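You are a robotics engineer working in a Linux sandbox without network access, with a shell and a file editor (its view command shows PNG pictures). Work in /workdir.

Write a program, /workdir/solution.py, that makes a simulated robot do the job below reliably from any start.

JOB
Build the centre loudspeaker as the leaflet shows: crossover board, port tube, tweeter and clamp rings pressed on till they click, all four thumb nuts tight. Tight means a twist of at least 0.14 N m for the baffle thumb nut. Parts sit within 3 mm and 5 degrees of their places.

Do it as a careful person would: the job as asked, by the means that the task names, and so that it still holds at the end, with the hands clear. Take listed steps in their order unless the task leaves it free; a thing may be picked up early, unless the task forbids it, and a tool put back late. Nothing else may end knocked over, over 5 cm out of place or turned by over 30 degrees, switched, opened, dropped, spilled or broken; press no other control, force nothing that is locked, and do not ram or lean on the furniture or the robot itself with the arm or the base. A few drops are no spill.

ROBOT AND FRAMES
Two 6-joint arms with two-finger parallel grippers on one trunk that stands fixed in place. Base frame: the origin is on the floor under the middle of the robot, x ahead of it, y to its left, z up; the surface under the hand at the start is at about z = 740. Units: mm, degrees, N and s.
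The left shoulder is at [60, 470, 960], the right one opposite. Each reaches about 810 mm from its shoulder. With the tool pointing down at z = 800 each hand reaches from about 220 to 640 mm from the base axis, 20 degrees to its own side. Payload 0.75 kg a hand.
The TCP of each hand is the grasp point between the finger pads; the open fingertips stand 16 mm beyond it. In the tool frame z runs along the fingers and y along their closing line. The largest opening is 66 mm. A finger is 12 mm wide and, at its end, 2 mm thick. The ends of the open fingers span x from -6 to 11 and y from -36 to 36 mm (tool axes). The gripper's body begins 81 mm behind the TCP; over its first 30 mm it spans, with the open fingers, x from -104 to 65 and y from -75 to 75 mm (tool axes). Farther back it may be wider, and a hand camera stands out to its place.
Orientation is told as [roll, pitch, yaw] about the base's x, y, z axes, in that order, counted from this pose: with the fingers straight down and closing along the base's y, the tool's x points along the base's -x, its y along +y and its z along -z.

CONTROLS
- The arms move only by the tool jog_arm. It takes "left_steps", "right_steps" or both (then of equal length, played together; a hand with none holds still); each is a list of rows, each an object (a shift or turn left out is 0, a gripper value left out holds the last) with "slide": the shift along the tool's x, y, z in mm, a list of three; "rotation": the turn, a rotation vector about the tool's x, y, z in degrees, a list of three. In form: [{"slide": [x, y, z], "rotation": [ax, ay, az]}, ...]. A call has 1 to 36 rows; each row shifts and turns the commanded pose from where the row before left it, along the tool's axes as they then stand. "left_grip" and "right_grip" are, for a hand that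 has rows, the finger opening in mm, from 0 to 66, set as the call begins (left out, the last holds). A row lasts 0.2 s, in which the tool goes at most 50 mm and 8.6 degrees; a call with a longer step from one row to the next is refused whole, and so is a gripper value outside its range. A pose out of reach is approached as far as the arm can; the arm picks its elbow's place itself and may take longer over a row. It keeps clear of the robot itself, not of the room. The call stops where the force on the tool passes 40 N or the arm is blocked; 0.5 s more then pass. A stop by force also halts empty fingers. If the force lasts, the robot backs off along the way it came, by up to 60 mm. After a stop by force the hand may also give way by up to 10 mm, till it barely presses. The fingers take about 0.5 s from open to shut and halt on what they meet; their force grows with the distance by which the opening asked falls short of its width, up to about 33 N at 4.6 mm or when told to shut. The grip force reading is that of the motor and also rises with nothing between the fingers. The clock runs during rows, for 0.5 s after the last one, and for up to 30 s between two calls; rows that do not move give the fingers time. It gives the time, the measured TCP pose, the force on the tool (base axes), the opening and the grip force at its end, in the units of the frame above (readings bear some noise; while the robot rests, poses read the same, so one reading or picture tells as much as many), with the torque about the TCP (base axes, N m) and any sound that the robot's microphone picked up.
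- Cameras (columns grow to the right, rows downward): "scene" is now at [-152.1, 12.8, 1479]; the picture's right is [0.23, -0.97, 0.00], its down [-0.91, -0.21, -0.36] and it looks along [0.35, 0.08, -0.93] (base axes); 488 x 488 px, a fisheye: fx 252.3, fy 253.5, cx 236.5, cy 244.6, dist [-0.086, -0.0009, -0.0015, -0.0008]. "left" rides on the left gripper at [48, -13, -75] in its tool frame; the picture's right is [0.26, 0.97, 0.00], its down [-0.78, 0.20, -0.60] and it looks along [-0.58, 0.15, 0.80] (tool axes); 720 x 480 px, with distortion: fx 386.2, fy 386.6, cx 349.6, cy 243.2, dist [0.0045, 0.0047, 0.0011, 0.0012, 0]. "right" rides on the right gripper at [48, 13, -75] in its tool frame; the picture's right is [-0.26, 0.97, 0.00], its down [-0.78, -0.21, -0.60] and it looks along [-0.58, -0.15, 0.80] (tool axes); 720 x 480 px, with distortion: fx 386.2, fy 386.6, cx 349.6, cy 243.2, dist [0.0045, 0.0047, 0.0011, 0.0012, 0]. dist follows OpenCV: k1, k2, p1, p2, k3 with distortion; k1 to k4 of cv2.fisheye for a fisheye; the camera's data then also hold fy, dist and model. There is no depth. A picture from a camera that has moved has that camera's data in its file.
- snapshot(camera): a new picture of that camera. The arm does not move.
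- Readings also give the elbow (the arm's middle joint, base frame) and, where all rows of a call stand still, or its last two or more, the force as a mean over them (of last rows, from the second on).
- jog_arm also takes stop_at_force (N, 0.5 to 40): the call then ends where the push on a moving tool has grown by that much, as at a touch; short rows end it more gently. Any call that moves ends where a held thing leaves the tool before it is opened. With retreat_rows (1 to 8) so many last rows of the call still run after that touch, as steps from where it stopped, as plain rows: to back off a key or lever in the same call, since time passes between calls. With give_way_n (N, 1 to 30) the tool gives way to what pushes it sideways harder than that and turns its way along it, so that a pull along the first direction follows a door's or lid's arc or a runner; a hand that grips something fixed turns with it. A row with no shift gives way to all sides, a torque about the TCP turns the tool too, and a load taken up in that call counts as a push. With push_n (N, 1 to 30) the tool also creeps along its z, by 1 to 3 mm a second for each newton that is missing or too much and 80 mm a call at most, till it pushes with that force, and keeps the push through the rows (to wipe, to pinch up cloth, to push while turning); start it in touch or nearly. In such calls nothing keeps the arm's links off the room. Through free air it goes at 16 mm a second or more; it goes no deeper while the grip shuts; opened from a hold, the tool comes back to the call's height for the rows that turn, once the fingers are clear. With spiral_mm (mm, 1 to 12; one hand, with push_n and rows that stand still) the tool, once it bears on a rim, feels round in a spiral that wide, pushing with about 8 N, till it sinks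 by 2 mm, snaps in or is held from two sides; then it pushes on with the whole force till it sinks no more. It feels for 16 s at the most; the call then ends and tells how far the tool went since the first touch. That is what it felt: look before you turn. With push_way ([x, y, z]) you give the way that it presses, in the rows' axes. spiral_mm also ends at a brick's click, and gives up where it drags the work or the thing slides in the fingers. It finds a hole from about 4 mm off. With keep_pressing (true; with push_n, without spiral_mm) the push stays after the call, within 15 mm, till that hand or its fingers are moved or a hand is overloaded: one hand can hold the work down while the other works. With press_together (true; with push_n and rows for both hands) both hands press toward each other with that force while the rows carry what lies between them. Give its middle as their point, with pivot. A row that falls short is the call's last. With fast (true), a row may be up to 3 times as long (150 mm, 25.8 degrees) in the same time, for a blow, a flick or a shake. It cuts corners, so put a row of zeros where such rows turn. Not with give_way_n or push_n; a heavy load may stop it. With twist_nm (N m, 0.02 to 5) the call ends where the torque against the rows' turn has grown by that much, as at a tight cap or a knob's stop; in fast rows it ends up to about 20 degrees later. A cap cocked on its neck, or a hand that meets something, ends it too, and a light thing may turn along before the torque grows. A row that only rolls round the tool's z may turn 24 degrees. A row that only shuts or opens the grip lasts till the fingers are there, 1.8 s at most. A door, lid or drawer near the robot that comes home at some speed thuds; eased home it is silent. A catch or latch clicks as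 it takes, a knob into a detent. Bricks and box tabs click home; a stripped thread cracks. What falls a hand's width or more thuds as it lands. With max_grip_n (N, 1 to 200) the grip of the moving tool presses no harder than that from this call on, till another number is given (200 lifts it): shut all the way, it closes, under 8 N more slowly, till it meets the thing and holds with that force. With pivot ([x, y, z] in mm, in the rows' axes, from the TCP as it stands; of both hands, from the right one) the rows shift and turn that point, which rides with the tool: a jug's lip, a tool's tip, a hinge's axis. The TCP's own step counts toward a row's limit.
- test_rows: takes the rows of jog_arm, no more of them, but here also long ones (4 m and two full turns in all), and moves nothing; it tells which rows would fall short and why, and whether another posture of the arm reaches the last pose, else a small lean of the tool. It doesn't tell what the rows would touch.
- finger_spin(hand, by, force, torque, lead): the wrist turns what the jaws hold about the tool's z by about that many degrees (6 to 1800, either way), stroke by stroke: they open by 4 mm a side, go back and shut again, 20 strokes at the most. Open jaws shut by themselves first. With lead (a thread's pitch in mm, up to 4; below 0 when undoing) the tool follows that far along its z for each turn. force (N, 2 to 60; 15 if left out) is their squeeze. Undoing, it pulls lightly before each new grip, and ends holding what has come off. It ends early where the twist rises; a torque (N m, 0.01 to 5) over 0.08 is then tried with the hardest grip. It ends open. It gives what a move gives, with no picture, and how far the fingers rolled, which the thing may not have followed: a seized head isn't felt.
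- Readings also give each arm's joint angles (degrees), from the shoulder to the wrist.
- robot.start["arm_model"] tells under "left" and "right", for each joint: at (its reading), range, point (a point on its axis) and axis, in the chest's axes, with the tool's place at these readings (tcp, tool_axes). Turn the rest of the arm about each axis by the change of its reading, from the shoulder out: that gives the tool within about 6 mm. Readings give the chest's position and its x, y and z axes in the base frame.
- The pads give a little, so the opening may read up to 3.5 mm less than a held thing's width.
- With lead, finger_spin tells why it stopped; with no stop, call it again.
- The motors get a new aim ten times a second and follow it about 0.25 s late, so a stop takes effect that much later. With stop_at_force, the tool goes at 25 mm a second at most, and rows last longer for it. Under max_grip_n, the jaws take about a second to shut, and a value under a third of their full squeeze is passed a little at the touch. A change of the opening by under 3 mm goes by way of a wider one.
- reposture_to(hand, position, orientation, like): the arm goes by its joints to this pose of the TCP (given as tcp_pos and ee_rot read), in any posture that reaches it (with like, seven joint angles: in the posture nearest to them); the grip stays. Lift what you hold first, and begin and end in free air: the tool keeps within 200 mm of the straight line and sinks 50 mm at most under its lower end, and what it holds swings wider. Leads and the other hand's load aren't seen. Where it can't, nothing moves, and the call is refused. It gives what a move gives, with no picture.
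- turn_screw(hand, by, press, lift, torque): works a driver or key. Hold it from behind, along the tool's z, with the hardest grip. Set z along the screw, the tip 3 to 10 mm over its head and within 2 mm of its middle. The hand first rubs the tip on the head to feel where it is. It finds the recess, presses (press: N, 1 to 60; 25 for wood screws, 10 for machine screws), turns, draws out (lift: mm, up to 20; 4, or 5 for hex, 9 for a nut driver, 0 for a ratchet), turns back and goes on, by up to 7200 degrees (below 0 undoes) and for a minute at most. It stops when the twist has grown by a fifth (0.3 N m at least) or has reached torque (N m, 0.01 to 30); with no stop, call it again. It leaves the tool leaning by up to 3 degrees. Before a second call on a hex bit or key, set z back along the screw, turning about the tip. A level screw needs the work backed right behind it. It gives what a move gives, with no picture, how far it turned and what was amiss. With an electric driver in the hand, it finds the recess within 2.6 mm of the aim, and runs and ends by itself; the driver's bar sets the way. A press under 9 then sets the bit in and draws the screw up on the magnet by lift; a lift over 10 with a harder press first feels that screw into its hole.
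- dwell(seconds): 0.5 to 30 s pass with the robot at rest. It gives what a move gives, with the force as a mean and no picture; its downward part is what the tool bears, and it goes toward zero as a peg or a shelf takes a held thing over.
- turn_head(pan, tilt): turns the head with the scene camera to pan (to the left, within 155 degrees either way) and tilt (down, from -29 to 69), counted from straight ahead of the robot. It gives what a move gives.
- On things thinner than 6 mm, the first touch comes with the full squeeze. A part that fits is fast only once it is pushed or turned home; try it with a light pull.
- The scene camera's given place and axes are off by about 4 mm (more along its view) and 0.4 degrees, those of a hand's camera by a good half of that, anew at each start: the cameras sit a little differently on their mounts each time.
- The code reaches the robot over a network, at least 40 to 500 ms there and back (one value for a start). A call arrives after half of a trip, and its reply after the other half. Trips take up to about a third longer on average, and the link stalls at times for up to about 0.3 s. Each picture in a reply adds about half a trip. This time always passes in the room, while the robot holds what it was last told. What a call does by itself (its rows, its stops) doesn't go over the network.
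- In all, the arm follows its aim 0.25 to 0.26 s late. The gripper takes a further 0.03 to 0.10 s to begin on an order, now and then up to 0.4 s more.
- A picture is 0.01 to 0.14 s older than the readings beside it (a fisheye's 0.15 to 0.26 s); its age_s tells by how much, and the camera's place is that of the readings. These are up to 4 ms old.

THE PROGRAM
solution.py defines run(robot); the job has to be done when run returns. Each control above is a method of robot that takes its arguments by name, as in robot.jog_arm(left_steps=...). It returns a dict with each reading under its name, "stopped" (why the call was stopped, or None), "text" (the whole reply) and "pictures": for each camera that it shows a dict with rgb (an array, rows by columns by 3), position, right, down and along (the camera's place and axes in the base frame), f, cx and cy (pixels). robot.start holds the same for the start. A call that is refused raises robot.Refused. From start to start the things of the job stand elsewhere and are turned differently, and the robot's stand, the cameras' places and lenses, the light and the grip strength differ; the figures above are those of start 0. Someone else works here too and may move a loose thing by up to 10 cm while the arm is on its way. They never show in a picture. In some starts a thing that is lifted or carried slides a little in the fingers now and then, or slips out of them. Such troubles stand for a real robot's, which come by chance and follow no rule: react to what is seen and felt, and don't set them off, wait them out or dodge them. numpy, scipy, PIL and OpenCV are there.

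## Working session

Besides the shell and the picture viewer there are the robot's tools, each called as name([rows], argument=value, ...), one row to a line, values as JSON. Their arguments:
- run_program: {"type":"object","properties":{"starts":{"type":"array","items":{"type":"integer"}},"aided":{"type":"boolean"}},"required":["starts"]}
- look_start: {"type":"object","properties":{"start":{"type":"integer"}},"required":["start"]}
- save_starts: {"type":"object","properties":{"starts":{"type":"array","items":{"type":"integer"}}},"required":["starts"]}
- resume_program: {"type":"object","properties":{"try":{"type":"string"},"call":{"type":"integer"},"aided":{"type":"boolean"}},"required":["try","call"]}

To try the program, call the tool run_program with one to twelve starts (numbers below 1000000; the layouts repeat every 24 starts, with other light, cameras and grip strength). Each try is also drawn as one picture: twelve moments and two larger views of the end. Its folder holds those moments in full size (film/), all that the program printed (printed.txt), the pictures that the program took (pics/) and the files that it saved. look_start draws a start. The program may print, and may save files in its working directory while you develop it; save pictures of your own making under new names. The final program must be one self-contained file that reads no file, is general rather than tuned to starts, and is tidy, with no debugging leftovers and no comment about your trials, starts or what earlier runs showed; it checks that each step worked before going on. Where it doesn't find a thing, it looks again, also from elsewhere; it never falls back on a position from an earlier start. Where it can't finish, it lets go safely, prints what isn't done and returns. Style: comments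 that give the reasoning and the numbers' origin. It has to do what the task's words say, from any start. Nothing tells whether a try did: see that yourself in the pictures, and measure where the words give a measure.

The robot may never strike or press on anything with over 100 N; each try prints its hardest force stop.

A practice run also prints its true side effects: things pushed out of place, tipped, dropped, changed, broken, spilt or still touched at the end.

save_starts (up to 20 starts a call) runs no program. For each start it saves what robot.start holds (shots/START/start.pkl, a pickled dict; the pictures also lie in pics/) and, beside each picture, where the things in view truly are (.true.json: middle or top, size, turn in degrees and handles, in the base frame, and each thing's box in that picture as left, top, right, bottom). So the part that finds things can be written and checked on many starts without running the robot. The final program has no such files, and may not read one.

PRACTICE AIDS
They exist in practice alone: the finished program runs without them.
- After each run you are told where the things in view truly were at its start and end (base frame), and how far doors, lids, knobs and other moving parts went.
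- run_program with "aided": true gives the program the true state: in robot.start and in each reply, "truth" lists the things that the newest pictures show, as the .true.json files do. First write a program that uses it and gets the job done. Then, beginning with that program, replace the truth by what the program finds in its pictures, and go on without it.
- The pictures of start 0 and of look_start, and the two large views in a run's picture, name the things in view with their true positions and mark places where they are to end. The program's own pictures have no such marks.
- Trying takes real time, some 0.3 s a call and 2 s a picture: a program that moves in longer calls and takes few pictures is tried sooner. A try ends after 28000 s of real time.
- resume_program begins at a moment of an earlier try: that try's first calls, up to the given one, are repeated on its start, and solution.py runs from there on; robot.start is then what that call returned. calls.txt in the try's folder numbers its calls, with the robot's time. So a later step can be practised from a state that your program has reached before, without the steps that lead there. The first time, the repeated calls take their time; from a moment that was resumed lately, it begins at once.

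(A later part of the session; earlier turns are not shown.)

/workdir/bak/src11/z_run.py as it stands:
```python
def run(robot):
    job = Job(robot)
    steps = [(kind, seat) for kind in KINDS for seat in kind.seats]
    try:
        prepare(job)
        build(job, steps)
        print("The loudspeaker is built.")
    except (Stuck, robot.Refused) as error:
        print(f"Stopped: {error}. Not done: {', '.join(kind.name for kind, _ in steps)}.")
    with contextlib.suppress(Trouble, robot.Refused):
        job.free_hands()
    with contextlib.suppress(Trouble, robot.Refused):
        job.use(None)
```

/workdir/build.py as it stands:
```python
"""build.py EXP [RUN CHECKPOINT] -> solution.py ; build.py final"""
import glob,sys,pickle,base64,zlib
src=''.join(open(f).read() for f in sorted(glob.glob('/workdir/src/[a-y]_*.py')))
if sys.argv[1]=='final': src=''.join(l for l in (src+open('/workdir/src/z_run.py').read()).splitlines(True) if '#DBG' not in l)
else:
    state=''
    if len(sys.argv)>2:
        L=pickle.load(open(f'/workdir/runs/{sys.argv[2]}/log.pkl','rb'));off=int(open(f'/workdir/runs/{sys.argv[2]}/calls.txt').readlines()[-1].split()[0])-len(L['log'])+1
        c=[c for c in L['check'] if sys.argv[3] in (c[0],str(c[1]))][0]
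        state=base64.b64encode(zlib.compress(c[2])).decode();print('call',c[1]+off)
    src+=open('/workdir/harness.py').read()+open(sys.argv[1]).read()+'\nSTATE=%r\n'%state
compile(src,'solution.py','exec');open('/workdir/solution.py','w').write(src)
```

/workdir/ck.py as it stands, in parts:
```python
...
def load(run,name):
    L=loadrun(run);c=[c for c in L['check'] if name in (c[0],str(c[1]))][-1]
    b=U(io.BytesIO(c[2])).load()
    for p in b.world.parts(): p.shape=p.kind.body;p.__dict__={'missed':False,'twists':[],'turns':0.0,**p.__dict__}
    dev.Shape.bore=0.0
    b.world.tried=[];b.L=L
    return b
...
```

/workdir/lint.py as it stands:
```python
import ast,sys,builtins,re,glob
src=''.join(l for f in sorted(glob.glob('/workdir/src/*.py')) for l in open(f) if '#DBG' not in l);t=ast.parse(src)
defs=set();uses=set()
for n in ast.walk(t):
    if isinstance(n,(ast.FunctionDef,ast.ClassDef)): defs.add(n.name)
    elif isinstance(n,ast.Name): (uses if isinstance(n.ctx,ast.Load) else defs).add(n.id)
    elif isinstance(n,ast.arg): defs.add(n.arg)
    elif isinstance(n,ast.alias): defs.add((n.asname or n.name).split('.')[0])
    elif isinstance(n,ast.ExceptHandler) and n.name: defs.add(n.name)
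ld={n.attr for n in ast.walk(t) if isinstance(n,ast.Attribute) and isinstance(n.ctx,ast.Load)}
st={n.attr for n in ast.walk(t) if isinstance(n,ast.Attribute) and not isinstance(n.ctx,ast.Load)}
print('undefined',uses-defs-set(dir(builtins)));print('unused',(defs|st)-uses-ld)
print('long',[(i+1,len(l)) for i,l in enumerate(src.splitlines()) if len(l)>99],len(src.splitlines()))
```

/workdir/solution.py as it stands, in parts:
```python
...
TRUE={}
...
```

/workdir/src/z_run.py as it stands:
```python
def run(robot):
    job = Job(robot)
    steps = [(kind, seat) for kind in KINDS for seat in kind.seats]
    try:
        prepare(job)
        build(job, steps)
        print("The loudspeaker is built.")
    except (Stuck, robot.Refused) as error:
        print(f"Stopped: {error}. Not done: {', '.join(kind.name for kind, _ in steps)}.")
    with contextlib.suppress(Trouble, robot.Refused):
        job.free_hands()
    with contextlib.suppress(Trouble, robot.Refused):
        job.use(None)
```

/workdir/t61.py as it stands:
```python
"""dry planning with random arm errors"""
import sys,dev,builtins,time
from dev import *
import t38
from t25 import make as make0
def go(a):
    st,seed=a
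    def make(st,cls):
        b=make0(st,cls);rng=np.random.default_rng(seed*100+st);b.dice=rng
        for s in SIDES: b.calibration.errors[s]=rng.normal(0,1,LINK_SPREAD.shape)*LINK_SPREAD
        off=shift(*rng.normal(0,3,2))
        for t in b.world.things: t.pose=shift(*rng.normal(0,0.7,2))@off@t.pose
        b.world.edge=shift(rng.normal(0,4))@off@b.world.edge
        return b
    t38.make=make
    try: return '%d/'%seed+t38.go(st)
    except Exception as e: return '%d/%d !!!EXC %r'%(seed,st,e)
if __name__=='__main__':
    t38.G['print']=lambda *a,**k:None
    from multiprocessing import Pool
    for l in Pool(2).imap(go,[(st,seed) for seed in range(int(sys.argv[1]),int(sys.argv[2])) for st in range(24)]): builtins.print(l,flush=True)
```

```bash
cd /workdir && cat src/l_handling.py; grep '^[0-9]*/8 ' tmp/t61.txt tmp/t61b.txt | cut -c1-200
```

```text
# ----------------------------------------------------------------------------
# Picking parts up and putting them down on the bench.
# ----------------------------------------------------------------------------


class Handling(Bench):
    def watch(self, arm, part, aside):
        """Bring a loose part's pose up to date from a new picture."""
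        def improve(pose, spread, margin):
            fit = view.locate(part.kind.shape, pose, leeway(part.kind, pose, *spread),
                              self.world.cover(part))
            return fit if fit.good(best.share + margin, max(0.9 * best.count, 30)) else best

        view, best = arm.look(), Fit(part.pose)
        # A long part fits fairly well some way along itself too, so the search goes on.
        for spread in (aside, 9, 4):
            if not best.good(0.9):
                best = improve(best.pose if best.good() else part.pose, (spread, 0.4), 0.03)
        for lean in (0, *BRACE.tips) if part.kind is BRACE else ():  # the play in its holder
            best = improve(levelled(best.pose) @ ry(lean), (5, 0.4), 0.05)
        if not best.good(0.72):  # it may have come to lie on the edge of something
            fit = improve(best.pose, (aside, 3, 5), 0.12)
            if fit.pose[2, 3] > best.pose[2, 3] - 0.5 or not best.good():
                best = fit
        # The farther it seems to have gone, the more of its edges must show.
        jump = norm(difference(best.pose, part.pose)[:5])
        print('  watch %.2f' % best.share, best.count, difference(best.pose, part.pose).round(1)[[0, 1, 2, 5]], N())  #DBG
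        if not best.good(min(0.5 + jump / 60, 0.75)) or jump > 35:
            raise Lost(part, "is no longer where it lay")
        part.pose = best.pose

    def grab(self, part, grasp):
        """Shut the fingers on a part, looking at it on the way."""
        arm = self.use(grasp.arm)
        hold = inv(grasp.tool) @ part.pose
        self.world.tried.append(grasp.tool)
        arm.travel(arm.backed(grasp.tool, 60 + 20 * self.in_cabinet(part)), grip=OPEN)
        self.watch(arm, part, 3)
        arm.grip(grasp.gap)
        arm.glide(arm.backed(part.pose @ inv(hold), 26))
        self.watch(arm, part, 1)
        tool, part.origin = part.pose @ inv(hold), part.pose
        if arm.creep(tool, (15, 5, 2), -tool[:3, 2]):
            arm.glide(tool, push=0)
            if arm.miss(tool)[2] > 2.5:  # the shoulder has slipped too far
                arm.glide(tool)
        print('  pick', part.name, arm.side, 'lean', round(180 - tilt_of(tool)), 'gap', grasp.gap, 'miss', arm.miss(tool).round(1)[:3], N())  #DBG
        self.views = []
        if norm(arm.miss(tool)[:3]) < 4.5:
            arm.grip(0)
        if not -5.5 < arm.gap - part.kind.width < 3.5:  # the pads give by up to 3.5 mm
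            self.let_go(arm, grasp.gap)
            if part.missed:
                raise Lost(part, "is not where it seems to be")
            part.missed = True
            raise Trouble(f"the fingers did not get the {part.name}")
        # The fingers centre the part between them; the rest of the miss stays.
        slip = apply(inv(arm.pose()), apply(tool, TIP)) - TIP
        arm.load, arm.hold = part, shift(slip[0], 0, slip[2]) @ hold

    def in_cabinet(self, part):
        return self.cabinet.outside(part.middle) < 0

    def pick(self, part, grasp):
        """Take a part and lift it."""
        arm = grasp.arm
        self.grab(part, grasp)
        arm.glide(arm.raised(arm.pose(), 35 + 45 * self.in_cabinet(part)), 6)
        self.check_hold(arm, fresh=True)

    def check_hold(self, arm, fresh=False):
        """See how the part sits in the fingers now, and return the picture.

        Edges behind it can mislead, so unless a fresh measure is asked for,
        the old one stands while it fits about as well.
        """
        part, view = arm.load, arm.look()
        tool = arm.pose()
        pose = tool @ arm.hold
        best = old = view.fit(part.kind.shape, pose, np.full(6, 0.03), reaches=(2, 2))
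        # It slides along the pads, and turns most easily about the closing line.
        carry = lever(pose[:3, 3] - apply(tool, TIP)) @ both_axes(tool)
        # The brace is seen edge on, and the pads tell its plane better than the picture.
        play = 0.25 if part.kind is BRACE else 1.0
        for scale in (1, 3, 7):
            slide, rock = 1.2 * scale ** 0.7, play * scale ** 0.5
            spread = covariance((slide, play / 2, slide, 0.8 * rock, 2.0 * scale, rock))
            fit = view.locate(part.kind.shape, pose, carry @ spread @ carry.T)
            if fit.good(best.share + (-0.05 if fresh and best is old else 0.15), 20):
                best = fit
            if best.good(0.6, 20):
                break
        print('  hold %.2f %.2f' % (old.share, best.share), best.count, 'gap', arm.gap, difference(inv(tool) @ best.pose, arm.hold).round(1) if best is not old else '', N())  #DBG
        if not best.good(0.35, 15):
            raise Askew(f"the {part.name} sits askew in the fingers")
        if best is not old:
            part.pose, arm.hold = best.pose, inv(tool) @ best.pose
        return view

    def let_go(self, arm, gap, back=30):
        """Open the fingers and draw them back."""
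        arm.load = None
        arm.grip(gap)
        arm.glide(arm.backed(arm.pose(), back), 6)

    def put_down(self, arm, pose, gap):
        """Set the held part down on the bench."""
        part = arm.load
        arm.travel(shift(z=25) @ pose @ inv(arm.hold))
        with contextlib.suppress(Askew):
            self.check_hold(arm)
        tool = pose @ inv(arm.hold)
        arm.creep(tool, (8, 3))
        arm.glide(shift(z=-2) @ tool, 2, push=0)
        self.let_go(arm, gap)
        part.pose = pose

    def room_for(self, part, stance, places):
        """How far a part in a stance would be from all else, at some places."""
        hull = cv2.convexHull(np.float32(apply(stance, part.shape.samples[:, :3])[:, :2]))[:, 0]
        hull = (hull[::len(hull) // 12 + 1] if part.kind.period
                else np.array(around(norm(hull).max(), 0, 30))[:, :2])
        outline = placed(places, np.vstack([hull, (hull + np.roll(hull, 1, 0)) / 2, hull / 3]))
        room = np.minimum(self.world.inboard(outline) - 15,
                          self.world.from_kerbs(outline + 7 * EZ) + 5)
        for thing in self.world.things:
            if thing in self.world.trays:
                inside = np.sign(thing.outside(self.world.ground(places)))[:, None]
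                room = np.minimum(room, inside * thing.outside(outline) + 6)
            elif thing is not part:
                room = np.minimum(room, thing.outside(outline) - thing.shape.bounds[1][2] / 8)
        return room.min(1)

    def spots(self, part, stance, sides, wish):
        """Free places for a part that some arms reach, the best first.

        wish gives the cost of places for what is to come after.
        """
        low, high = sorted(tray.pose[1, 3] for tray in self.world.trays)
        places = grid(span(240, 660, 10), span(low - 100, high + 100, 10),
                      range(0, 180, 15) if part.kind.period else [0])
        points = self.world.ground(places)
        room = batched(functools.partial(self.room_for, part, stance), places)
        if self.world.fitted(BAFFLE) and part.kind in (NUT, TUBE):
            # Small parts can change hands on the baffle, between its openings.
            ledges = apply(self.cabinet.pose, grid((-80, -12, 40), (-37, 37), [FRONT]))
            points, places = np.vstack([points, ledges]), np.vstack([places, ledges * (1, 1, 0)])
            room = np.r_[room, np.full(len(ledges), 13)]
        apart = distances(points)[[side in sides for side in SIDES]].min(0)
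        cost = (lean_for(apart) / 8 + wish(points) - np.minimum(room, 30) / 12
                + norm(points - part.middle) / 200)
        tried = []
        for n in np.argsort(cost)[room[np.argsort(cost)] > 12]:
            if all(norm(places[n] - other) > 28 for other in tried):
                tried.append(places[n])
                yield flat_pose(*points[n], places[n, 2])
            if len(tried) == 40:
                return

    def landings(self, part, takes, wish, stance=np.eye(4)):
        """Ways to put a part down in a stance: the take, its pose and the opening."""
        sides = {take.arm.side for take in takes}
        for spot in self.spots(part, stance, sides, wish) if takes else ():
            options = []
            for take, turn in itertools.product(
                    takes, range(0, 360, 180 if part.kind.period else 20)):
                pose = spot @ rz(turn) @ stance
                tool = pose @ inv(part.pose) @ take.tool
                lean = 180 - tilt_of(tool)
                if lean < max(LEANS) + 3 and take.arm.reaches(tool):
                    options.append((take.cost + take.arm.effort(tool) + (lean / 20) ** 2,
                                    take, pose, tool))
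            for _, take, pose, tool in sorted(options, key=lambda option: option[0]):
                leave = judge(take.arm, part, tool, ROOM_TO_LEAVE[:2], 0)
                if leave:
                    yield take, pose, leave.gap
                    if tilt_of(stance) < 25:
                        break

    def carry(self, part, ways):
        """Move a part in the first of some ways; False if there is none."""
        for take, pose, gap in ways:
            print('carry', part.name, part.middle.round(), round(tilt_of(part.pose)), '->', pose[:3, 3].round(), round(tilt_of(pose)), N())  #DBG
            self.pick(part, take)
            self.put_down(take.arm, pose, gap)
            return True
        return False

    def takes(self, part):
        """The grasps for carrying a part; higher up beside a tray's rim or in a nest."""
        if not part.upright:
            return tipped_grasps(self.arms, part, part.pose) if part.kind.tips else []
        for higher, sag in ((0, 3), (3.5, 3), (5, 0)):
            found = grasps(self.arms, part, shift(z=higher) @ part.pose, ROOM_TO_TAKE, sag=sag)
            if found:
                break
        return list(found.values())

    def move_aside(self, part, wish, useful=lambda pose: True):
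        """Carry a part to a better place; False if there is no way.

        One that has tipped over is stood up on the way, or else turned so
        that the next move can do it.
        """
        if part.upright:
            return self.carry(part, (way for way in self.landings(part, self.takes(part), wish)
                                     if useful(way[1])))
        # Let go within 12 degrees of a stance, a part falls into it by itself.
        # One that is upside down can be tipped toward any side.
        tip = tilt_of(part.pose)
        for stance, short, spin in itertools.product((0, *part.kind.tips), (0, 12),
                                                     [30] * 12 if tip > 160 else [0]):
            if not -5 < tip - stance - short < 2 * max(LEANS):
                continue
            part.pose = part.pose @ rz(spin)
            ways = self.landings(part, self.takes(part), wish, lying(part.kind, stance + short))
            if self.carry(part, (way for way in ways
                                 if not stance or self.can_turn_on(part, way[1]))):
                part.pose = (part.pose @ inv(lying(part.kind, stance + short))
                             @ lying(part.kind, stance))
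                return True
        return False

    def can_turn_on(self, part, pose):
        """Whether a tipped part could be taken from well toward its top."""
        return any(tilt_of(inv(pose) @ grasp.tool @ DOWN) < tilt_of(pose) - 36
                   for grasp in tipped_grasps(self.arms, part, pose))

    def can_pull(self, part, hand, pull):
        """Whether the points of a hand and a part have room to slide some way."""
        outline = apply(part.pose, part.shape.samples[:, :3]) + 2 * EZ
        swept = np.vstack([np.vstack([hand, outline]) + share * pull
                           for share in np.linspace(0.15, 1, 7)])
        return (self.world.clearance(swept, (part,)) > 0
                and self.world.inboard(outline + pull).min() > 20)

    def fetch(self, part):
        """Drag a part in from the end of the reach, pinched short of its middle."""
        arm = self.arms[distances(part.middle).argmin()]
        out = heading(part.middle - shoulder(arm.side))
        # A round part is squeezed out unless the pads' corners get to its middle.
        for short in (0, 2.5, 5):
            pose = shift(*apply(rz(out), (-short, 0, 2))) @ part.pose
            takes = (grasps([arm], part, pose, ROOM_TO_TAKE, range(-60, 62, 2)).values()
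                     if part.upright else tipped_grasps([arm], part, pose))
            for far, take, turn in itertools.product(
                    (70, 45, 25), sorted(takes, key=lambda take: take.cost), (0, 30, -30)):
                pull = -far * rz(out + turn)[:3, 0]
                if self.can_pull(part, arm.points(take.tool, take.gap), pull):
                    print('fetch', part.name, part.middle.round(), pull.round(), short, N())  #DBG
                    self.grab(part, take)
                    arm.creep(shift(z=2) @ arm.pose(), np.linspace(0.2, 1, 5), pull)
                    self.let_go(arm, take.gap)
                    part.pose = shift(*pull) @ part.origin
                    return True
        return False

    def rake(self, part):
        """Pull a part that no hand can close on toward the robot, from behind."""
        foot = self.world.ground([part.middle])[0]
        outline = apply(part.pose, part.shape.samples[:, :3])
        gap, options = min(part.kind.size / 2, 30), []
        for arm, turn, lean, yaw, far in itertools.product(
                self.arms, span(-80, 80, 20), span(0, 42, 7), (0, 180), (90, 60, 35)):
            out = heading(foot - shoulder(arm.side))
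            way = rz(out + turn)[:3, 0]
            behind = ((outline - foot) @ (way + EZ * np.tan(np.radians(lean)))).max() + 12
            tool = (flat_pose(*foot + behind * way + 5 * EZ, out + turn + yaw)
                    @ leaning(lean if yaw else -lean))
            if arm.reaches(tool):
                options.append((lean / 2 - far * np.cos(np.radians(turn)), arm, tool, -far * way))
        for _, arm, tool, pull in sorted(options, key=lambda option: option[0]):
            hand = arm.points(tool, gap, 3.0)
            if self.world.clearance(hand) > 0 and self.can_pull(part, hand, pull):
                print('rake', part.name, part.middle.round(), pull.round(), round(180 - tilt_of(tool)), N())  #DBG
                seen = inv(part.pose) @ tool
                self.use(arm).travel(arm.backed(tool, 75), grip=OPEN)
                self.watch(arm, part, 3)
                tool = part.pose @ seen
                arm.glide(shift(z=part.kind.top + 10) @ tool, grip=gap)
                arm.creep(tool, (8, 2, 0))
                arm.creep(tool, np.linspace(0.2, 1, 5), pull)
                arm.glide(shift(*-unit(pull) * 8) @ arm.pose())
                arm.glide(arm.raised(arm.pose(), part.kind.top + 20))
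                part.pose = shift(*pull - 8 * unit(pull)) @ part.pose
                self.find_again(part)
                return True
        return False

    def unblock(self, part):
        """Move away a neighbour that keeps the hands from a part."""
        if self.takes(part):
            return False
        others = [other for other in self.world.loose() if other is not part]
        with self.world.supposing(less=others):
            takes = self.takes(part)
        for take in sorted(takes, key=lambda take: take.cost)[:3]:
            hand = take.arm.points(take.tool, take.gap, 3.0)
            for other in others:
                if other.distance(hand) <= 0 and self.move_aside(other, away_from(hand[::20])):
                    return True
        return False

    def free_hands(self):
        """Put down whatever a hand still holds."""
        for arm in self.arms:
            part = arm.load
            if part:
                held = [Grasp(0, arm, arm.pose(), OPEN)]
                for _, pose, gap in itertools.chain(*(
                        self.landings(part, held, near(arm.side), lying(part.kind, tip))
                        for tip in (0, *part.kind.tips))):
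                    self.put_down(arm, pose, gap)
                    break
                else:
                    self.put_down(arm, part.origin, part.kind.width + 6)


def lean_for(distance):
    """About how far a hand must lean to reach that far from its shoulder."""
    return np.maximum(distance - (REACH - 30), 0) / np.radians(HAND)


def near(side):
    """A wish for places where that arm can take a part with its hand upright."""
    return lambda points: lean_for(norm((points - shoulder(side))[:, :2])) / 4


def away_from(avoided):
    """A wish for places at least 80 mm from some points."""
    return lambda points: np.maximum(
        80 - norm((points[:, None] - avoided)[..., :2]).min(1), 0)


tmp/t61.txt:1/8 s0 RAKE [nut l38] [nut r38 180>90] [nut l44 90>0] RAKE RAKE [nut r20 90>65] [nut r30 53>0] [tube r0] [ring r38] 33s
tmp/t61.txt:2/8 s0 RAKE [nut r38] [nut r44 180>90] [nut l44 90>0] RAKE RAKE !!!no hand gets the thumb nut to its place [[365.0, -99.0]] [tube r0] [ring r30] 35s
tmp/t61b.txt:3/8 s0 RAKE [nut r0] [nut r38 180>90] [nut l44 90>0] RAKE RAKE [nut r30 90>90] [nut r44 90>0] [tube r0] [ring r30] 370s
tmp/t61b.txt:4/8 s0 RAKE [nut r0] [nut r44 180>90] [nut l44 90>0] RAKE !!!no hand gets the thumb nut to its place [[392.0, -99.0]] [tube r0] [ring r38] 48s
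tmp/t61b.txt:5/8 s0 RAKE [nut r0] [nut r44 180>90] [nut l44 90>0] RAKE !!!no hand gets the thumb nut to its place [[390.0, -92.0]] [tube r0] [ring r38] 55s
tmp/t61b.txt:6/8 s0 RAKE [nut r38] [nut r38 180>90] [nut l44 90>0] RAKE RAKE [nut r20 90>65] [nut r20 53>0] [tube r10] [ring r30] 36s
tmp/t61b.txt:7/8 s0 RAKE [nut r0] [nut r38 180>90] [nut l44 90>0] RAKE !!!no hand gets the thumb nut to its place [[392.0, -99.0]] [tube r0] [ring r30] 40s
tmp/t61b.txt:8/8 slide s0 RAKE [nut r0] [nut r38 180>90] [nut l44 90>0] RAKE RAKE [nut r20 90>65] [nut r10 53>0] [tube r0] [ring r20] 49s
tmp/t61b.txt:9/8 s0 RAKE [nut r0] [nut r38 180>90] [nut l44 90>0] RAKE !!!no hand gets the thumb nut to its place [[390.0, -97.0]] [tube r10] [ring r38] 37s
tmp/t61b.txt:10/8 s0 RAKE [nut r0] [nut r44 180>90] [nut l44 90>0] RAKE RAKE [nut r30 90>90] [nut r38 90>0] [tube r0] [ring r30] 30s
```

```bash
cd /workdir && for r in 036_start104 028_start56 027_start32 036_start110 033_start62 033_start38; do echo == $r; grep -E "^(rake|carry|fetch|Trying|STEP thumb|STEP tweeter)|pick thumb" runs/$r/out.txt | cut -c1-150; done; python3 - <<'E'
import pickle
L=pickle.load(open('tmp/layouts.pkl','rb'))
for st in (8,14):
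  for t in L[st]:
    if 'nut' in t['name'] or 'driver' in t['name']: print(st,t['name'],t['centre'],t.get('tilt'),t.get('yaw'),t.get('size'))
E
```

```text
== 036_start104
carry woofer [345. 106. 761.] 0 -> [400. 316. 746.] 0 128
carry thumb nut [311.  37. 747.] 0 -> [ 330. -162.  746.] 0 149
  pick thumb nut right lean 0 gap 42.0 miss [0.2 0.3 1.9] 159
rake felt pad [611. 148. 751.] [-78.  45.  -0.] 42 301
STEP thumb nut 411
carry thumb nut [ 330. -162.  753.] 0 -> [302.  21. 824.] 0 411
  pick thumb nut right lean 0 gap 42.0 miss [1.3 0.7 0.5] 421
  pick thumb nut left lean 0 gap 42.0 miss [ 0.3  0.6 -0.8] 441
STEP thumb nut 570
  pick thumb nut right lean 0 gap 42.0 miss [0.8 0.5 0.8] 580
STEP thumb nut 722
carry thumb nut [476. -95. 750.] 90 -> [293.  15. 830.] 53 722
  pick thumb nut right lean 0 gap 42.0 miss [-0.5 -0.9 -0.6] 731
carry thumb nut [294.  20. 834.] 53 -> [440.  77. 740.] 0 741
  pick thumb nut left lean 20 gap 42.0 miss [-0.9 -0.5  0.5] 751
  pick thumb nut left lean 0 gap 42.0 miss [ 0.4  1.2 -0.4] 771
STEP thumb nut 875
carry thumb nut [532. -84. 747.] 180 -> [ 427. -271.  756.] 90 875
  pick thumb nut right lean 38 gap 33.0 miss [-3.2  1.7 -2.1] 885
carry thumb nut [ 420. -271.  756.] 90 -> [ 420. -271.  746.] 0 896
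  pick thumb nut right lean 38 gap 33.0 miss [ 0.5 -0.3  0.6] 905
  pick thumb nut right lean 0 gap 42.0 miss [-0.9 -0.1  0.5] 924
Trying again: the cabinet has slid away.
STEP tweeter 1112
carry port tube [ 414. -209.  773.] 0 -> [340.   1. 824.] 0 1144
carry clamp ring [ 609. -135.  746.] 0 -> [430.  57. 740.] 0 1256
== 028_start56
carry woofer [346. 106. 761.] 0 -> [400. 308. 746.] 0 167
carry thumb nut [311.  38. 747.] 0 -> [ 330. -168.  746.] 0 187
  pick thumb nut right lean 0 gap 42.0 miss [-0.3  0.8 -0.6] 197
carry thumb nut [477. -94. 750.] 90 -> [ 456. -277.  753.] 65 207
  pick thumb nut right lean 20 gap 42.0 miss [0.  1.1 0. ] 216
rake felt pad [612. 149. 751.] [-78.  45.  -0.] 42 367
STEP thumb nut 456
carry thumb nut [ 330. -168.  753.] 0 -> [339.  -1. 824.] 0 456
  pick thumb nut right lean 0 gap 42.0 miss [-0.4 -1.5 -0.3] 466
  pick thumb nut left lean 0 gap 42.0 miss [0.6 1.1 0.3] 486
STEP thumb nut 590
  pick thumb nut right lean 0 gap 42.0 miss [-1.4 -0.9 -0.4] 600
STEP thumb nut 731
carry thumb nut [ 450. -277.  756.] 53 -> [336.   8. 824.] 0 731
  pick thumb nut right lean 16 gap 33.0 miss [-0.9 -0.9  0.3] 740
  pick thumb nut left lean 0 gap 42.0 miss [-0.1 -0.1  0.8] 761
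STEP thumb nut 893
carry thumb nut [533. -83. 747.] 180 -> [ 427. -277.  756.] 90 893
  pick thumb nut right lean 38 gap 42.0 miss [-1.   0.5 -0.4] 903
carry thumb nut [ 420. -277.  756.] 90 -> [ 420. -277.  746.] 0 914
  pick thumb nut right lean 38 gap 42.0 miss [-0.9  0.1 -0.9] 923
  pick thumb nut right lean 0 gap 42.0 miss [1.5 0.8 1.3] 942
STEP tweeter 1084
carry port tube [ 415. -208.  773.] 0 -> [259.  19. 824.] 0 1129
carry clamp ring [ 610. -134.  746.] 0 -> [420.  50. 740.] 0 1237
== 027_start32
carry thumb nut [311.  38. 747.] 0 -> [ 330. -161.  746.] 0 164
  pick thumb nut right lean 0 gap 42.0 miss [-0.  -0.2  0.9] 173
carry thumb nut [477. -94. 750.] 90 -> [ 456. -280.  753.] 65 183
  pick thumb nut right lean 20 gap 33.0 miss [0.3 0.8 0.8] 192
rake felt pad [612. 148. 751.] [-78.  45.  -0.] 42 358
STEP thumb nut 453
carry thumb nut [ 330. -161.  753.] 0 -> [332.   5. 824.] 0 453
  pick thumb nut right lean 0 gap 42.0 miss [0.  0.1 0.2] 463
  pick thumb nut left lean 0 gap 42.0 miss [ 0.  -0.8  0. ] 483
STEP thumb nut 661
  pick thumb nut right lean 0 gap 42.0 miss [-0.1 -0.2  2.3] 671
STEP thumb nut 804
carry thumb nut [ 450. -280.  756.] 53 -> [329.   6. 824.] 0 804
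Trying again: the thumb nut is no longer where it lay.
carry thumb nut [ 463. -280.  753.] 0 -> [329.   6. 824.] 0 818
  pick thumb nut right lean 0 gap 42.0 miss [-2.4 -0.8 -0.7] 827
  pick thumb nut left lean 0 gap 42.0 miss [ 0.5 -0.5  0.2] 847
STEP thumb nut 982
carry thumb nut [533. -84. 747.] 180 -> [ 427. -271.  756.] 90 982
  pick thumb nut right lean 38 gap 33.0 miss [-1.4  0.4 -0.4] 992
carry thumb nut [ 420. -271.  756.] 90 -> [ 450. -280.  746.] 0 1003
  pick thumb nut right lean 38 gap 33.0 miss [ 0.8 -0.3  0.9] 1012
  pick thumb nut right lean 0 gap 42.0 miss [ 0.6 -0.4  0.1] 1031
STEP tweeter 1164
carry port tube [ 415. -208.  773.] 0 -> [325.   7. 824.] 0 1197
carry woofer [ 618. -222.  762.] 0 -> [410.  48. 740.] 0 1251
== 036_start110
carry crossover board [287.  84. 751.] 0 -> [ 330. -271.  746.] 0 92
carry clamp ring [ 286. -103.  746.] 0 -> [ 620. -421.  740.] 0 112
carry thumb nut [ 361. -109.  747.] 0 -> [ 360. -341.  746.] 0 131
  pick thumb nut right lean 0 gap 42.0 miss [0.8 0.2 1. ] 140
carry felt pad [402. 233. 757.] 0 -> [410. -42. 740.] 0 301
STEP thumb nut 390
carry thumb nut [ 360. -341.  753.] 0 -> [327.  -3. 824.] 0 390
  pick thumb nut right lean 0 gap 42.0 miss [0.7 0.6 1. ] 400
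  pick thumb nut left lean 0 gap 42.0 miss [-0.  -0.4  1.1] 420
STEP thumb nut 548
  pick thumb nut right lean 0 gap 42.0 miss [ 1.1 -1.1  0.5] 558
STEP thumb nut 683
carry thumb nut [ 618. -347.  747.] 0 -> [315.  12. 824.] 0 683
  pick thumb nut right lean 10 gap 42.0 miss [-0.4  0.2  0.2] 692
  pick thumb nut left lean 0 gap 42.0 miss [0.3 0.3 1.4] 712
STEP thumb nut 851
carry thumb nut [ 566. -385.  750.] 53 -> [ 460. -401.  746.] 0 878
  pick thumb nut right lean 10 gap 42.0 miss [ 1.7 -0.1  1.4] 887
  pick thumb nut right lean 0 gap 42.0 miss [ 0.3 -0.3 -1.1] 906
STEP tweeter 1035
carry port tube [ 611. -494.  768.] 0 -> [245. -43. 824.] 0 1102
== 033_start62
carry crossover board [288.  84. 751.] 0 -> [ 330. -272.  746.] 0 92
carry clamp ring [ 287. -104.  746.] 0 -> [ 620. -421.  740.] 0 111
carry thumb nut [ 362. -109.  747.] 0 -> [ 300. -192.  740.] 0 130
  pick thumb nut right lean 0 gap 42.0 miss [ 0.5  0.4 -0. ] 139
carry felt pad [404. 233. 757.] 0 -> [430. -62. 740.] 0 289
STEP thumb nut 378
carry thumb nut [ 300. -192.  747.] 0 -> [277.   9. 824.] 0 378
  pick thumb nut right lean 0 gap 42.0 miss [-0.6 -0.8 -0.6] 388
  pick thumb nut left lean 0 gap 42.0 miss [0.7 1.  0.9] 408
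STEP thumb nut 546
  pick thumb nut right lean 0 gap 42.0 miss [-1.1  0.4 -0.1] 556
STEP thumb nut 683
carry thumb nut [ 618. -348.  747.] 0 -> [270.  -3. 824.] 0 683
  pick thumb nut right lean 10 gap 42.0 miss [0.6 0.8 0.6] 692
  pick thumb nut left lean 0 gap 42.0 miss [ 0.3  0.3 -0.1] 712
STEP thumb nut 819
carry thumb nut [ 567. -386.  750.] 53 -> [ 460. -401.  746.] 0 819
  pick thumb nut right lean 10 gap 42.0 miss [0.3 0.9 0.6] 829
  pick thumb nut right lean 0 gap 42.0 miss [-0.2 -0.5  0.4] 849
STEP tweeter 986
== 033_start38
carry crossover board [287.  85. 751.] 0 -> [ 330. -271.  746.] 0 92
carry clamp ring [ 286. -102.  746.] 0 -> [ 620. -421.  740.] 0 111
carry thumb nut [ 361. -107.  747.] 0 -> [ 300. -191.  740.] 0 130
  pick thumb nut right lean 0 gap 42.0 miss [0.7 1.4 1.2] 139
carry felt pad [402. 234. 757.] 0 -> [440. -71. 740.] 0 288
STEP thumb nut 377
carry thumb nut [ 300. -191.  747.] 0 -> [283.   8. 824.] 0 377
  pick thumb nut right lean 0 gap 42.0 miss [0.4 0.2 0.2] 387
  pick thumb nut left lean 0 gap 42.0 miss [0.1 0.1 2. ] 407
STEP thumb nut 548
  pick thumb nut right lean 0 gap 42.0 miss [ 0.3 -0.8  0.4] 558
STEP thumb nut 686
carry thumb nut [ 618. -347.  747.] 0 -> [280.  13. 825.] 0 686
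  pick thumb nut right lean 10 gap 42.0 miss [-0.3  0.1  0.3] 695
  pick thumb nut left lean 0 gap 42.0 miss [ 0.6 -1.1  1.9] 715
STEP thumb nut 812
carry thumb nut [ 565. -383.  750.] 53 -> [ 460. -401.  746.] 0 812
  pick thumb nut right lean 10 gap 42.0 miss [ 0.2 -0.5  0.8] 822
  pick thumb nut right lean 0 gap 42.0 miss [1.  0.  0.9] 842
STEP tweeter 966
carry port tube [ 611. -494.  767.] 0 -> [273.  12. 824.] 0 997
8 baffle thumb nut [472.0, -95.0, 750.0] 90 -170.0 [20.0, 20.0, 14.0]
8 baffle thumb nut [528.0, -85.0, 747.0] 180 18.0 [20.0, 20.0, 14.0]
8 baffle thumb nut [520.0, -197.0, 753.0] 0 -129.0 [20.0, 20.0, 14.0]
8 speaker driver tray [420.0, -240.0, 746.0] 0 -90.0 [250.0, 270.0, 13.0]
8 baffle thumb nut [307.0, 38.0, 747.0] 0 -23.0 [20.0, 20.0, 14.0]
14 baffle thumb nut [364.0, -108.0, 747.0] 0 2.0 [20.0, 20.0, 14.0]
14 baffle thumb nut [570.0, -384.0, 750.0] 54 -86.0 [20.0, 20.0, 14.0]
14 baffle thumb nut [622.0, -347.0, 747.0] 0 -138.0 [20.0, 20.0, 14.0]
14 baffle thumb nut [328.0, -529.0, 747.0] 0 138.0 [20.0, 20.0, 14.0]
```

```bash
cd /workdir && pkill -f t61.py; grep -n "def rel" -A14 harness.py; grep -v "^  " runs/036_start100/out.txt | grep -v "^carry\|^STEP\|^rake" | tail -34 | cut -c1-200; grep -h "twists" runs/036_start100/out.txt | tail -4 | cut -c1-250
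```

```text
82:def rel(b,name):
83-    T=REC.truth;c=[t for t in T if 'cabinet' in t['name']] or TRUE['speaker cabinet'][-1:]
84-    C=flat_pose(*c[0]['centre'][:2],740,c[0]['yaw'])@shift(6,0,0)
85-    print('  TRUE',name,[(apply(inv(C),t['centre']).round(1).tolist(),np.subtract(t['foot_top_z'],740).tolist(),t['tilt'],round(wrap(t['yaw']-c[0]['yaw']))) for t in T if name in t['name'] and abs(apply(inv(C),t['centre'])[1])<60 and abs(apply(inv(C),t['centre'])[0])<150])
86-MOVES=[];_af=Arm.follow;_aj=Arm.jog
87-def _jog(s,aims,*a,**k):
88-    s._sent=aims[-1].copy() if len(aims) else None;return _aj(s,aims,*a,**k)
89-def _follow(s,path,*a,**k):
90-    m=dict(side=s.side,q0=s.joints.copy(),a0=s.aim.copy(),goal=path[-1].copy(),rows=len(path),k=k,load=s.load and s.load.name);r=_af(s,path,*a,**k)
91-    m.update(n=N(),sent=s._sent,q=s.joints.copy(),f=r[s.side+'_force'],m=r[s.side+'_moment']);MOVES.append(m);return r
92-Arm.follow=_follow;Arm.jog=_jog
== checkpoint calibrate call 38 real 125
== checkpoint find_parts call 94 real 596
== checkpoint draw_near call 190 real 725
== checkpoint board1 call 222 real 771
== checkpoint brace1 call 277 real 834
== checkpoint pad1 call 319 real 877
== checkpoint pad2 call 360 real 919
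== checkpoint baffle1 call 390 real 952
== checkpoint nut1 call 527 real 1222
== checkpoint nut2 call 659 real 1473
== checkpoint nut3 call 801 real 1748
Trying again: the thumb nut is not between the fingers.
== checkpoint nut4 call 968 real 2086
Trying again: the tweeter has turned too far in the fingers.
== checkpoint tweeter1 call 1072 real 2212
== checkpoint tube1 call 1130 real 2296
== checkpoint woofer1 call 1174 real 2376
== checkpoint woofer2 call 1220 real 2452
Trying again: the fingers did not get the clamp ring.
== checkpoint ring1 call 1256 real 2512
== checkpoint ring2 call 1309 real 2595
DONE
END calls 1310 MB 309 real 2597 cpu 161
  twists [-0.01  0.    0.02  0.01 -0.01  0.02  0.    0.01  0.03  0.01  0.03  0.03  0.05  0.01  0.07  0.09  0.1   0.09  0.04  0.09 -0.01  0.13  0.1   0.05] 18.9 780 28
  twists [ 0.03  0.03  0.05  0.01  0.07  0.09  0.1   0.09  0.04  0.09 -0.01  0.13  0.1   0.05  0.04  0.02  0.09  0.07  0.12  0.17  0.22  0.2   0.25  0.24] 18.6 797 38
  twists [0.01 0.02 0.   0.06 0.06 0.01 0.03 0.07 0.08 0.05 0.04 0.03 0.02 0.02 0.   0.03 0.05 0.1  0.04 0.04 0.06 0.05 0.1  0.15] 18.8 947 28
  twists [0.06 0.06 0.01 0.03 0.07 0.08 0.05 0.04 0.03 0.02 0.02 0.   0.03 0.05 0.1  0.04 0.04 0.06 0.05 0.1  0.15 0.23 0.24 0.27] 18.9 964 31
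```

```bash
cd /workdir && cat > tol.py <<'E'
import sys,glob,ast,collections,numpy as np
D=collections.defaultdict(list)
for f in sorted(glob.glob(f'runs/{sys.argv[1]}_start*/out.txt')):
    for l in open(f):
        if l.startswith('  TRUE'):
            _,n,r=l.strip().split(' ',2)
            for c,z,t,y in ast.literal_eval(r): D[(n,int(round(c[0]/25)),int(round(c[1]/30)))].append((*c,t,(y+90)%180-90 if n in('board','brace','pad','front') else 0))
for k,v in sorted(D.items()):
    v=np.array(v);m=np.median(v,0);print(k[0],len(v),'median',m.round(1),'worst dev',np.abs(v-m).max(0).round(1))
E
python3 tol.py 036; python3 build.py final && python3 lint.py && cp solution.py bak/final037.py && rm -rf bak/src11 && cp -r src bak/src11; diff bak/final034.py solution.py
```

```text
board 12 median [30.  0. 25.  0.  0.] worst dev [0.1 0.6 0.  0.  1. ]
brace 12 median [-75.   0.  41.   0.   0.] worst dev [1.  1.2 0.  0.  1. ]
front 12 median [ 0.  0. 79.  0.  0.] worst dev [1.  1.3 0.  0.  0. ]
nut 3 median [-133.7  -45.2   91.     0.     0. ] worst dev [0.5 0.4 0.  0.  0. ]
nut 33 median [-134.1  -43.8   91.     0.     0. ] worst dev [0.9 1.3 0.  0.  0. ]
nut 18 median [-134.2   44.    91.     0.     0. ] worst dev [0.8 1.5 0.  0.  0. ]
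nut 1 median [-134.5   45.3   91.     0.     0. ] worst dev [0. 0. 0. 0. 0.]
nut 3 median [133.7 -45.2  91.    0.    0. ] worst dev [0.1 0.6 0.  0.  0. ]
nut 9 median [133.8 -43.7  91.    0.    0. ] worst dev [1.  1.1 0.  0.  0. ]
nut 26 median [134.   43.6  91.    0.    0. ] worst dev [1.1 1.4 0.  0.  0. ]
nut 2 median [134.  45.  91.   0.   0.] worst dev [0. 0. 0. 0. 0.]
pad 24 median [-34.   0.  20.   0.   0.] worst dev [1.  1.5 0.  0.  0. ]
pad 12 median [94.   0.3 20.   0.   0. ] worst dev [1.1 1.6 0.  0.  0. ]
ring 24 median [-46.    0.2  90.    0.    0. ] worst dev [1.  1.5 0.  0.  0. ]
ring 12 median [74.   0.1 90.   0.   0. ] worst dev [1.  1.6 0.  0.  0. ]
tube 12 median [-104.     0.2   66.     0.     0. ] worst dev [1.  1.9 0.  0.  0. ]
tweeter 12 median [14.  0. 81.  0.  0.] worst dev [1. 1. 0. 0. 0.]
woofer 24 median [-45.8   0.6  71.    0.    0. ] worst dev [1.7 1.7 0.  0.  0. ]
woofer 12 median [74.  0. 71.  0.  0.] worst dev [1.  1.6 0.  0.  0. ]
undefined set()
unused {'_', 'run'}
long [] 3072
1779a1780,1781
> VANTAGES = 14  # tried by each hand at most, to get eight good pictures of the cabinet
> 
1843a1846,1848
>         even = grid((-70, 0, 70), span(-140, 140, 35), (-10, 15, 40), (230, 300))
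>         # The farther hand reaches few of these, so others make up the number.
>         others = self.dice.uniform((-100, -160, -15, 220), (100, 160, 45, 330), (5000, 4))
1845,1846c1850,1852
<         for x, yaw, tilt, distance in grid((-70, 0, 70), span(-140, 140, 35),
<                                            (-10, 15, 40), (230, 300)):
---
>         for n, (x, yaw, tilt, distance) in enumerate(np.vstack([even, others])):
>             if n >= len(even) and len(poses) >= VANTAGES:
>                 break
1857a1864
>         self.find_large_things()
1859c1866
<         landmark = None
---
>         landmark, self.views = None, []
1872c1879
<             for _ in range(min(14, len(poses))):
---
>             for _ in range(min(VANTAGES, len(poses))):
3042c3049
<     for step in (job.find_large_things, job.calibrate, job.find_parts, job.draw_near):
---
>     for step in (job.calibrate, job.find_parts, job.draw_near):
```

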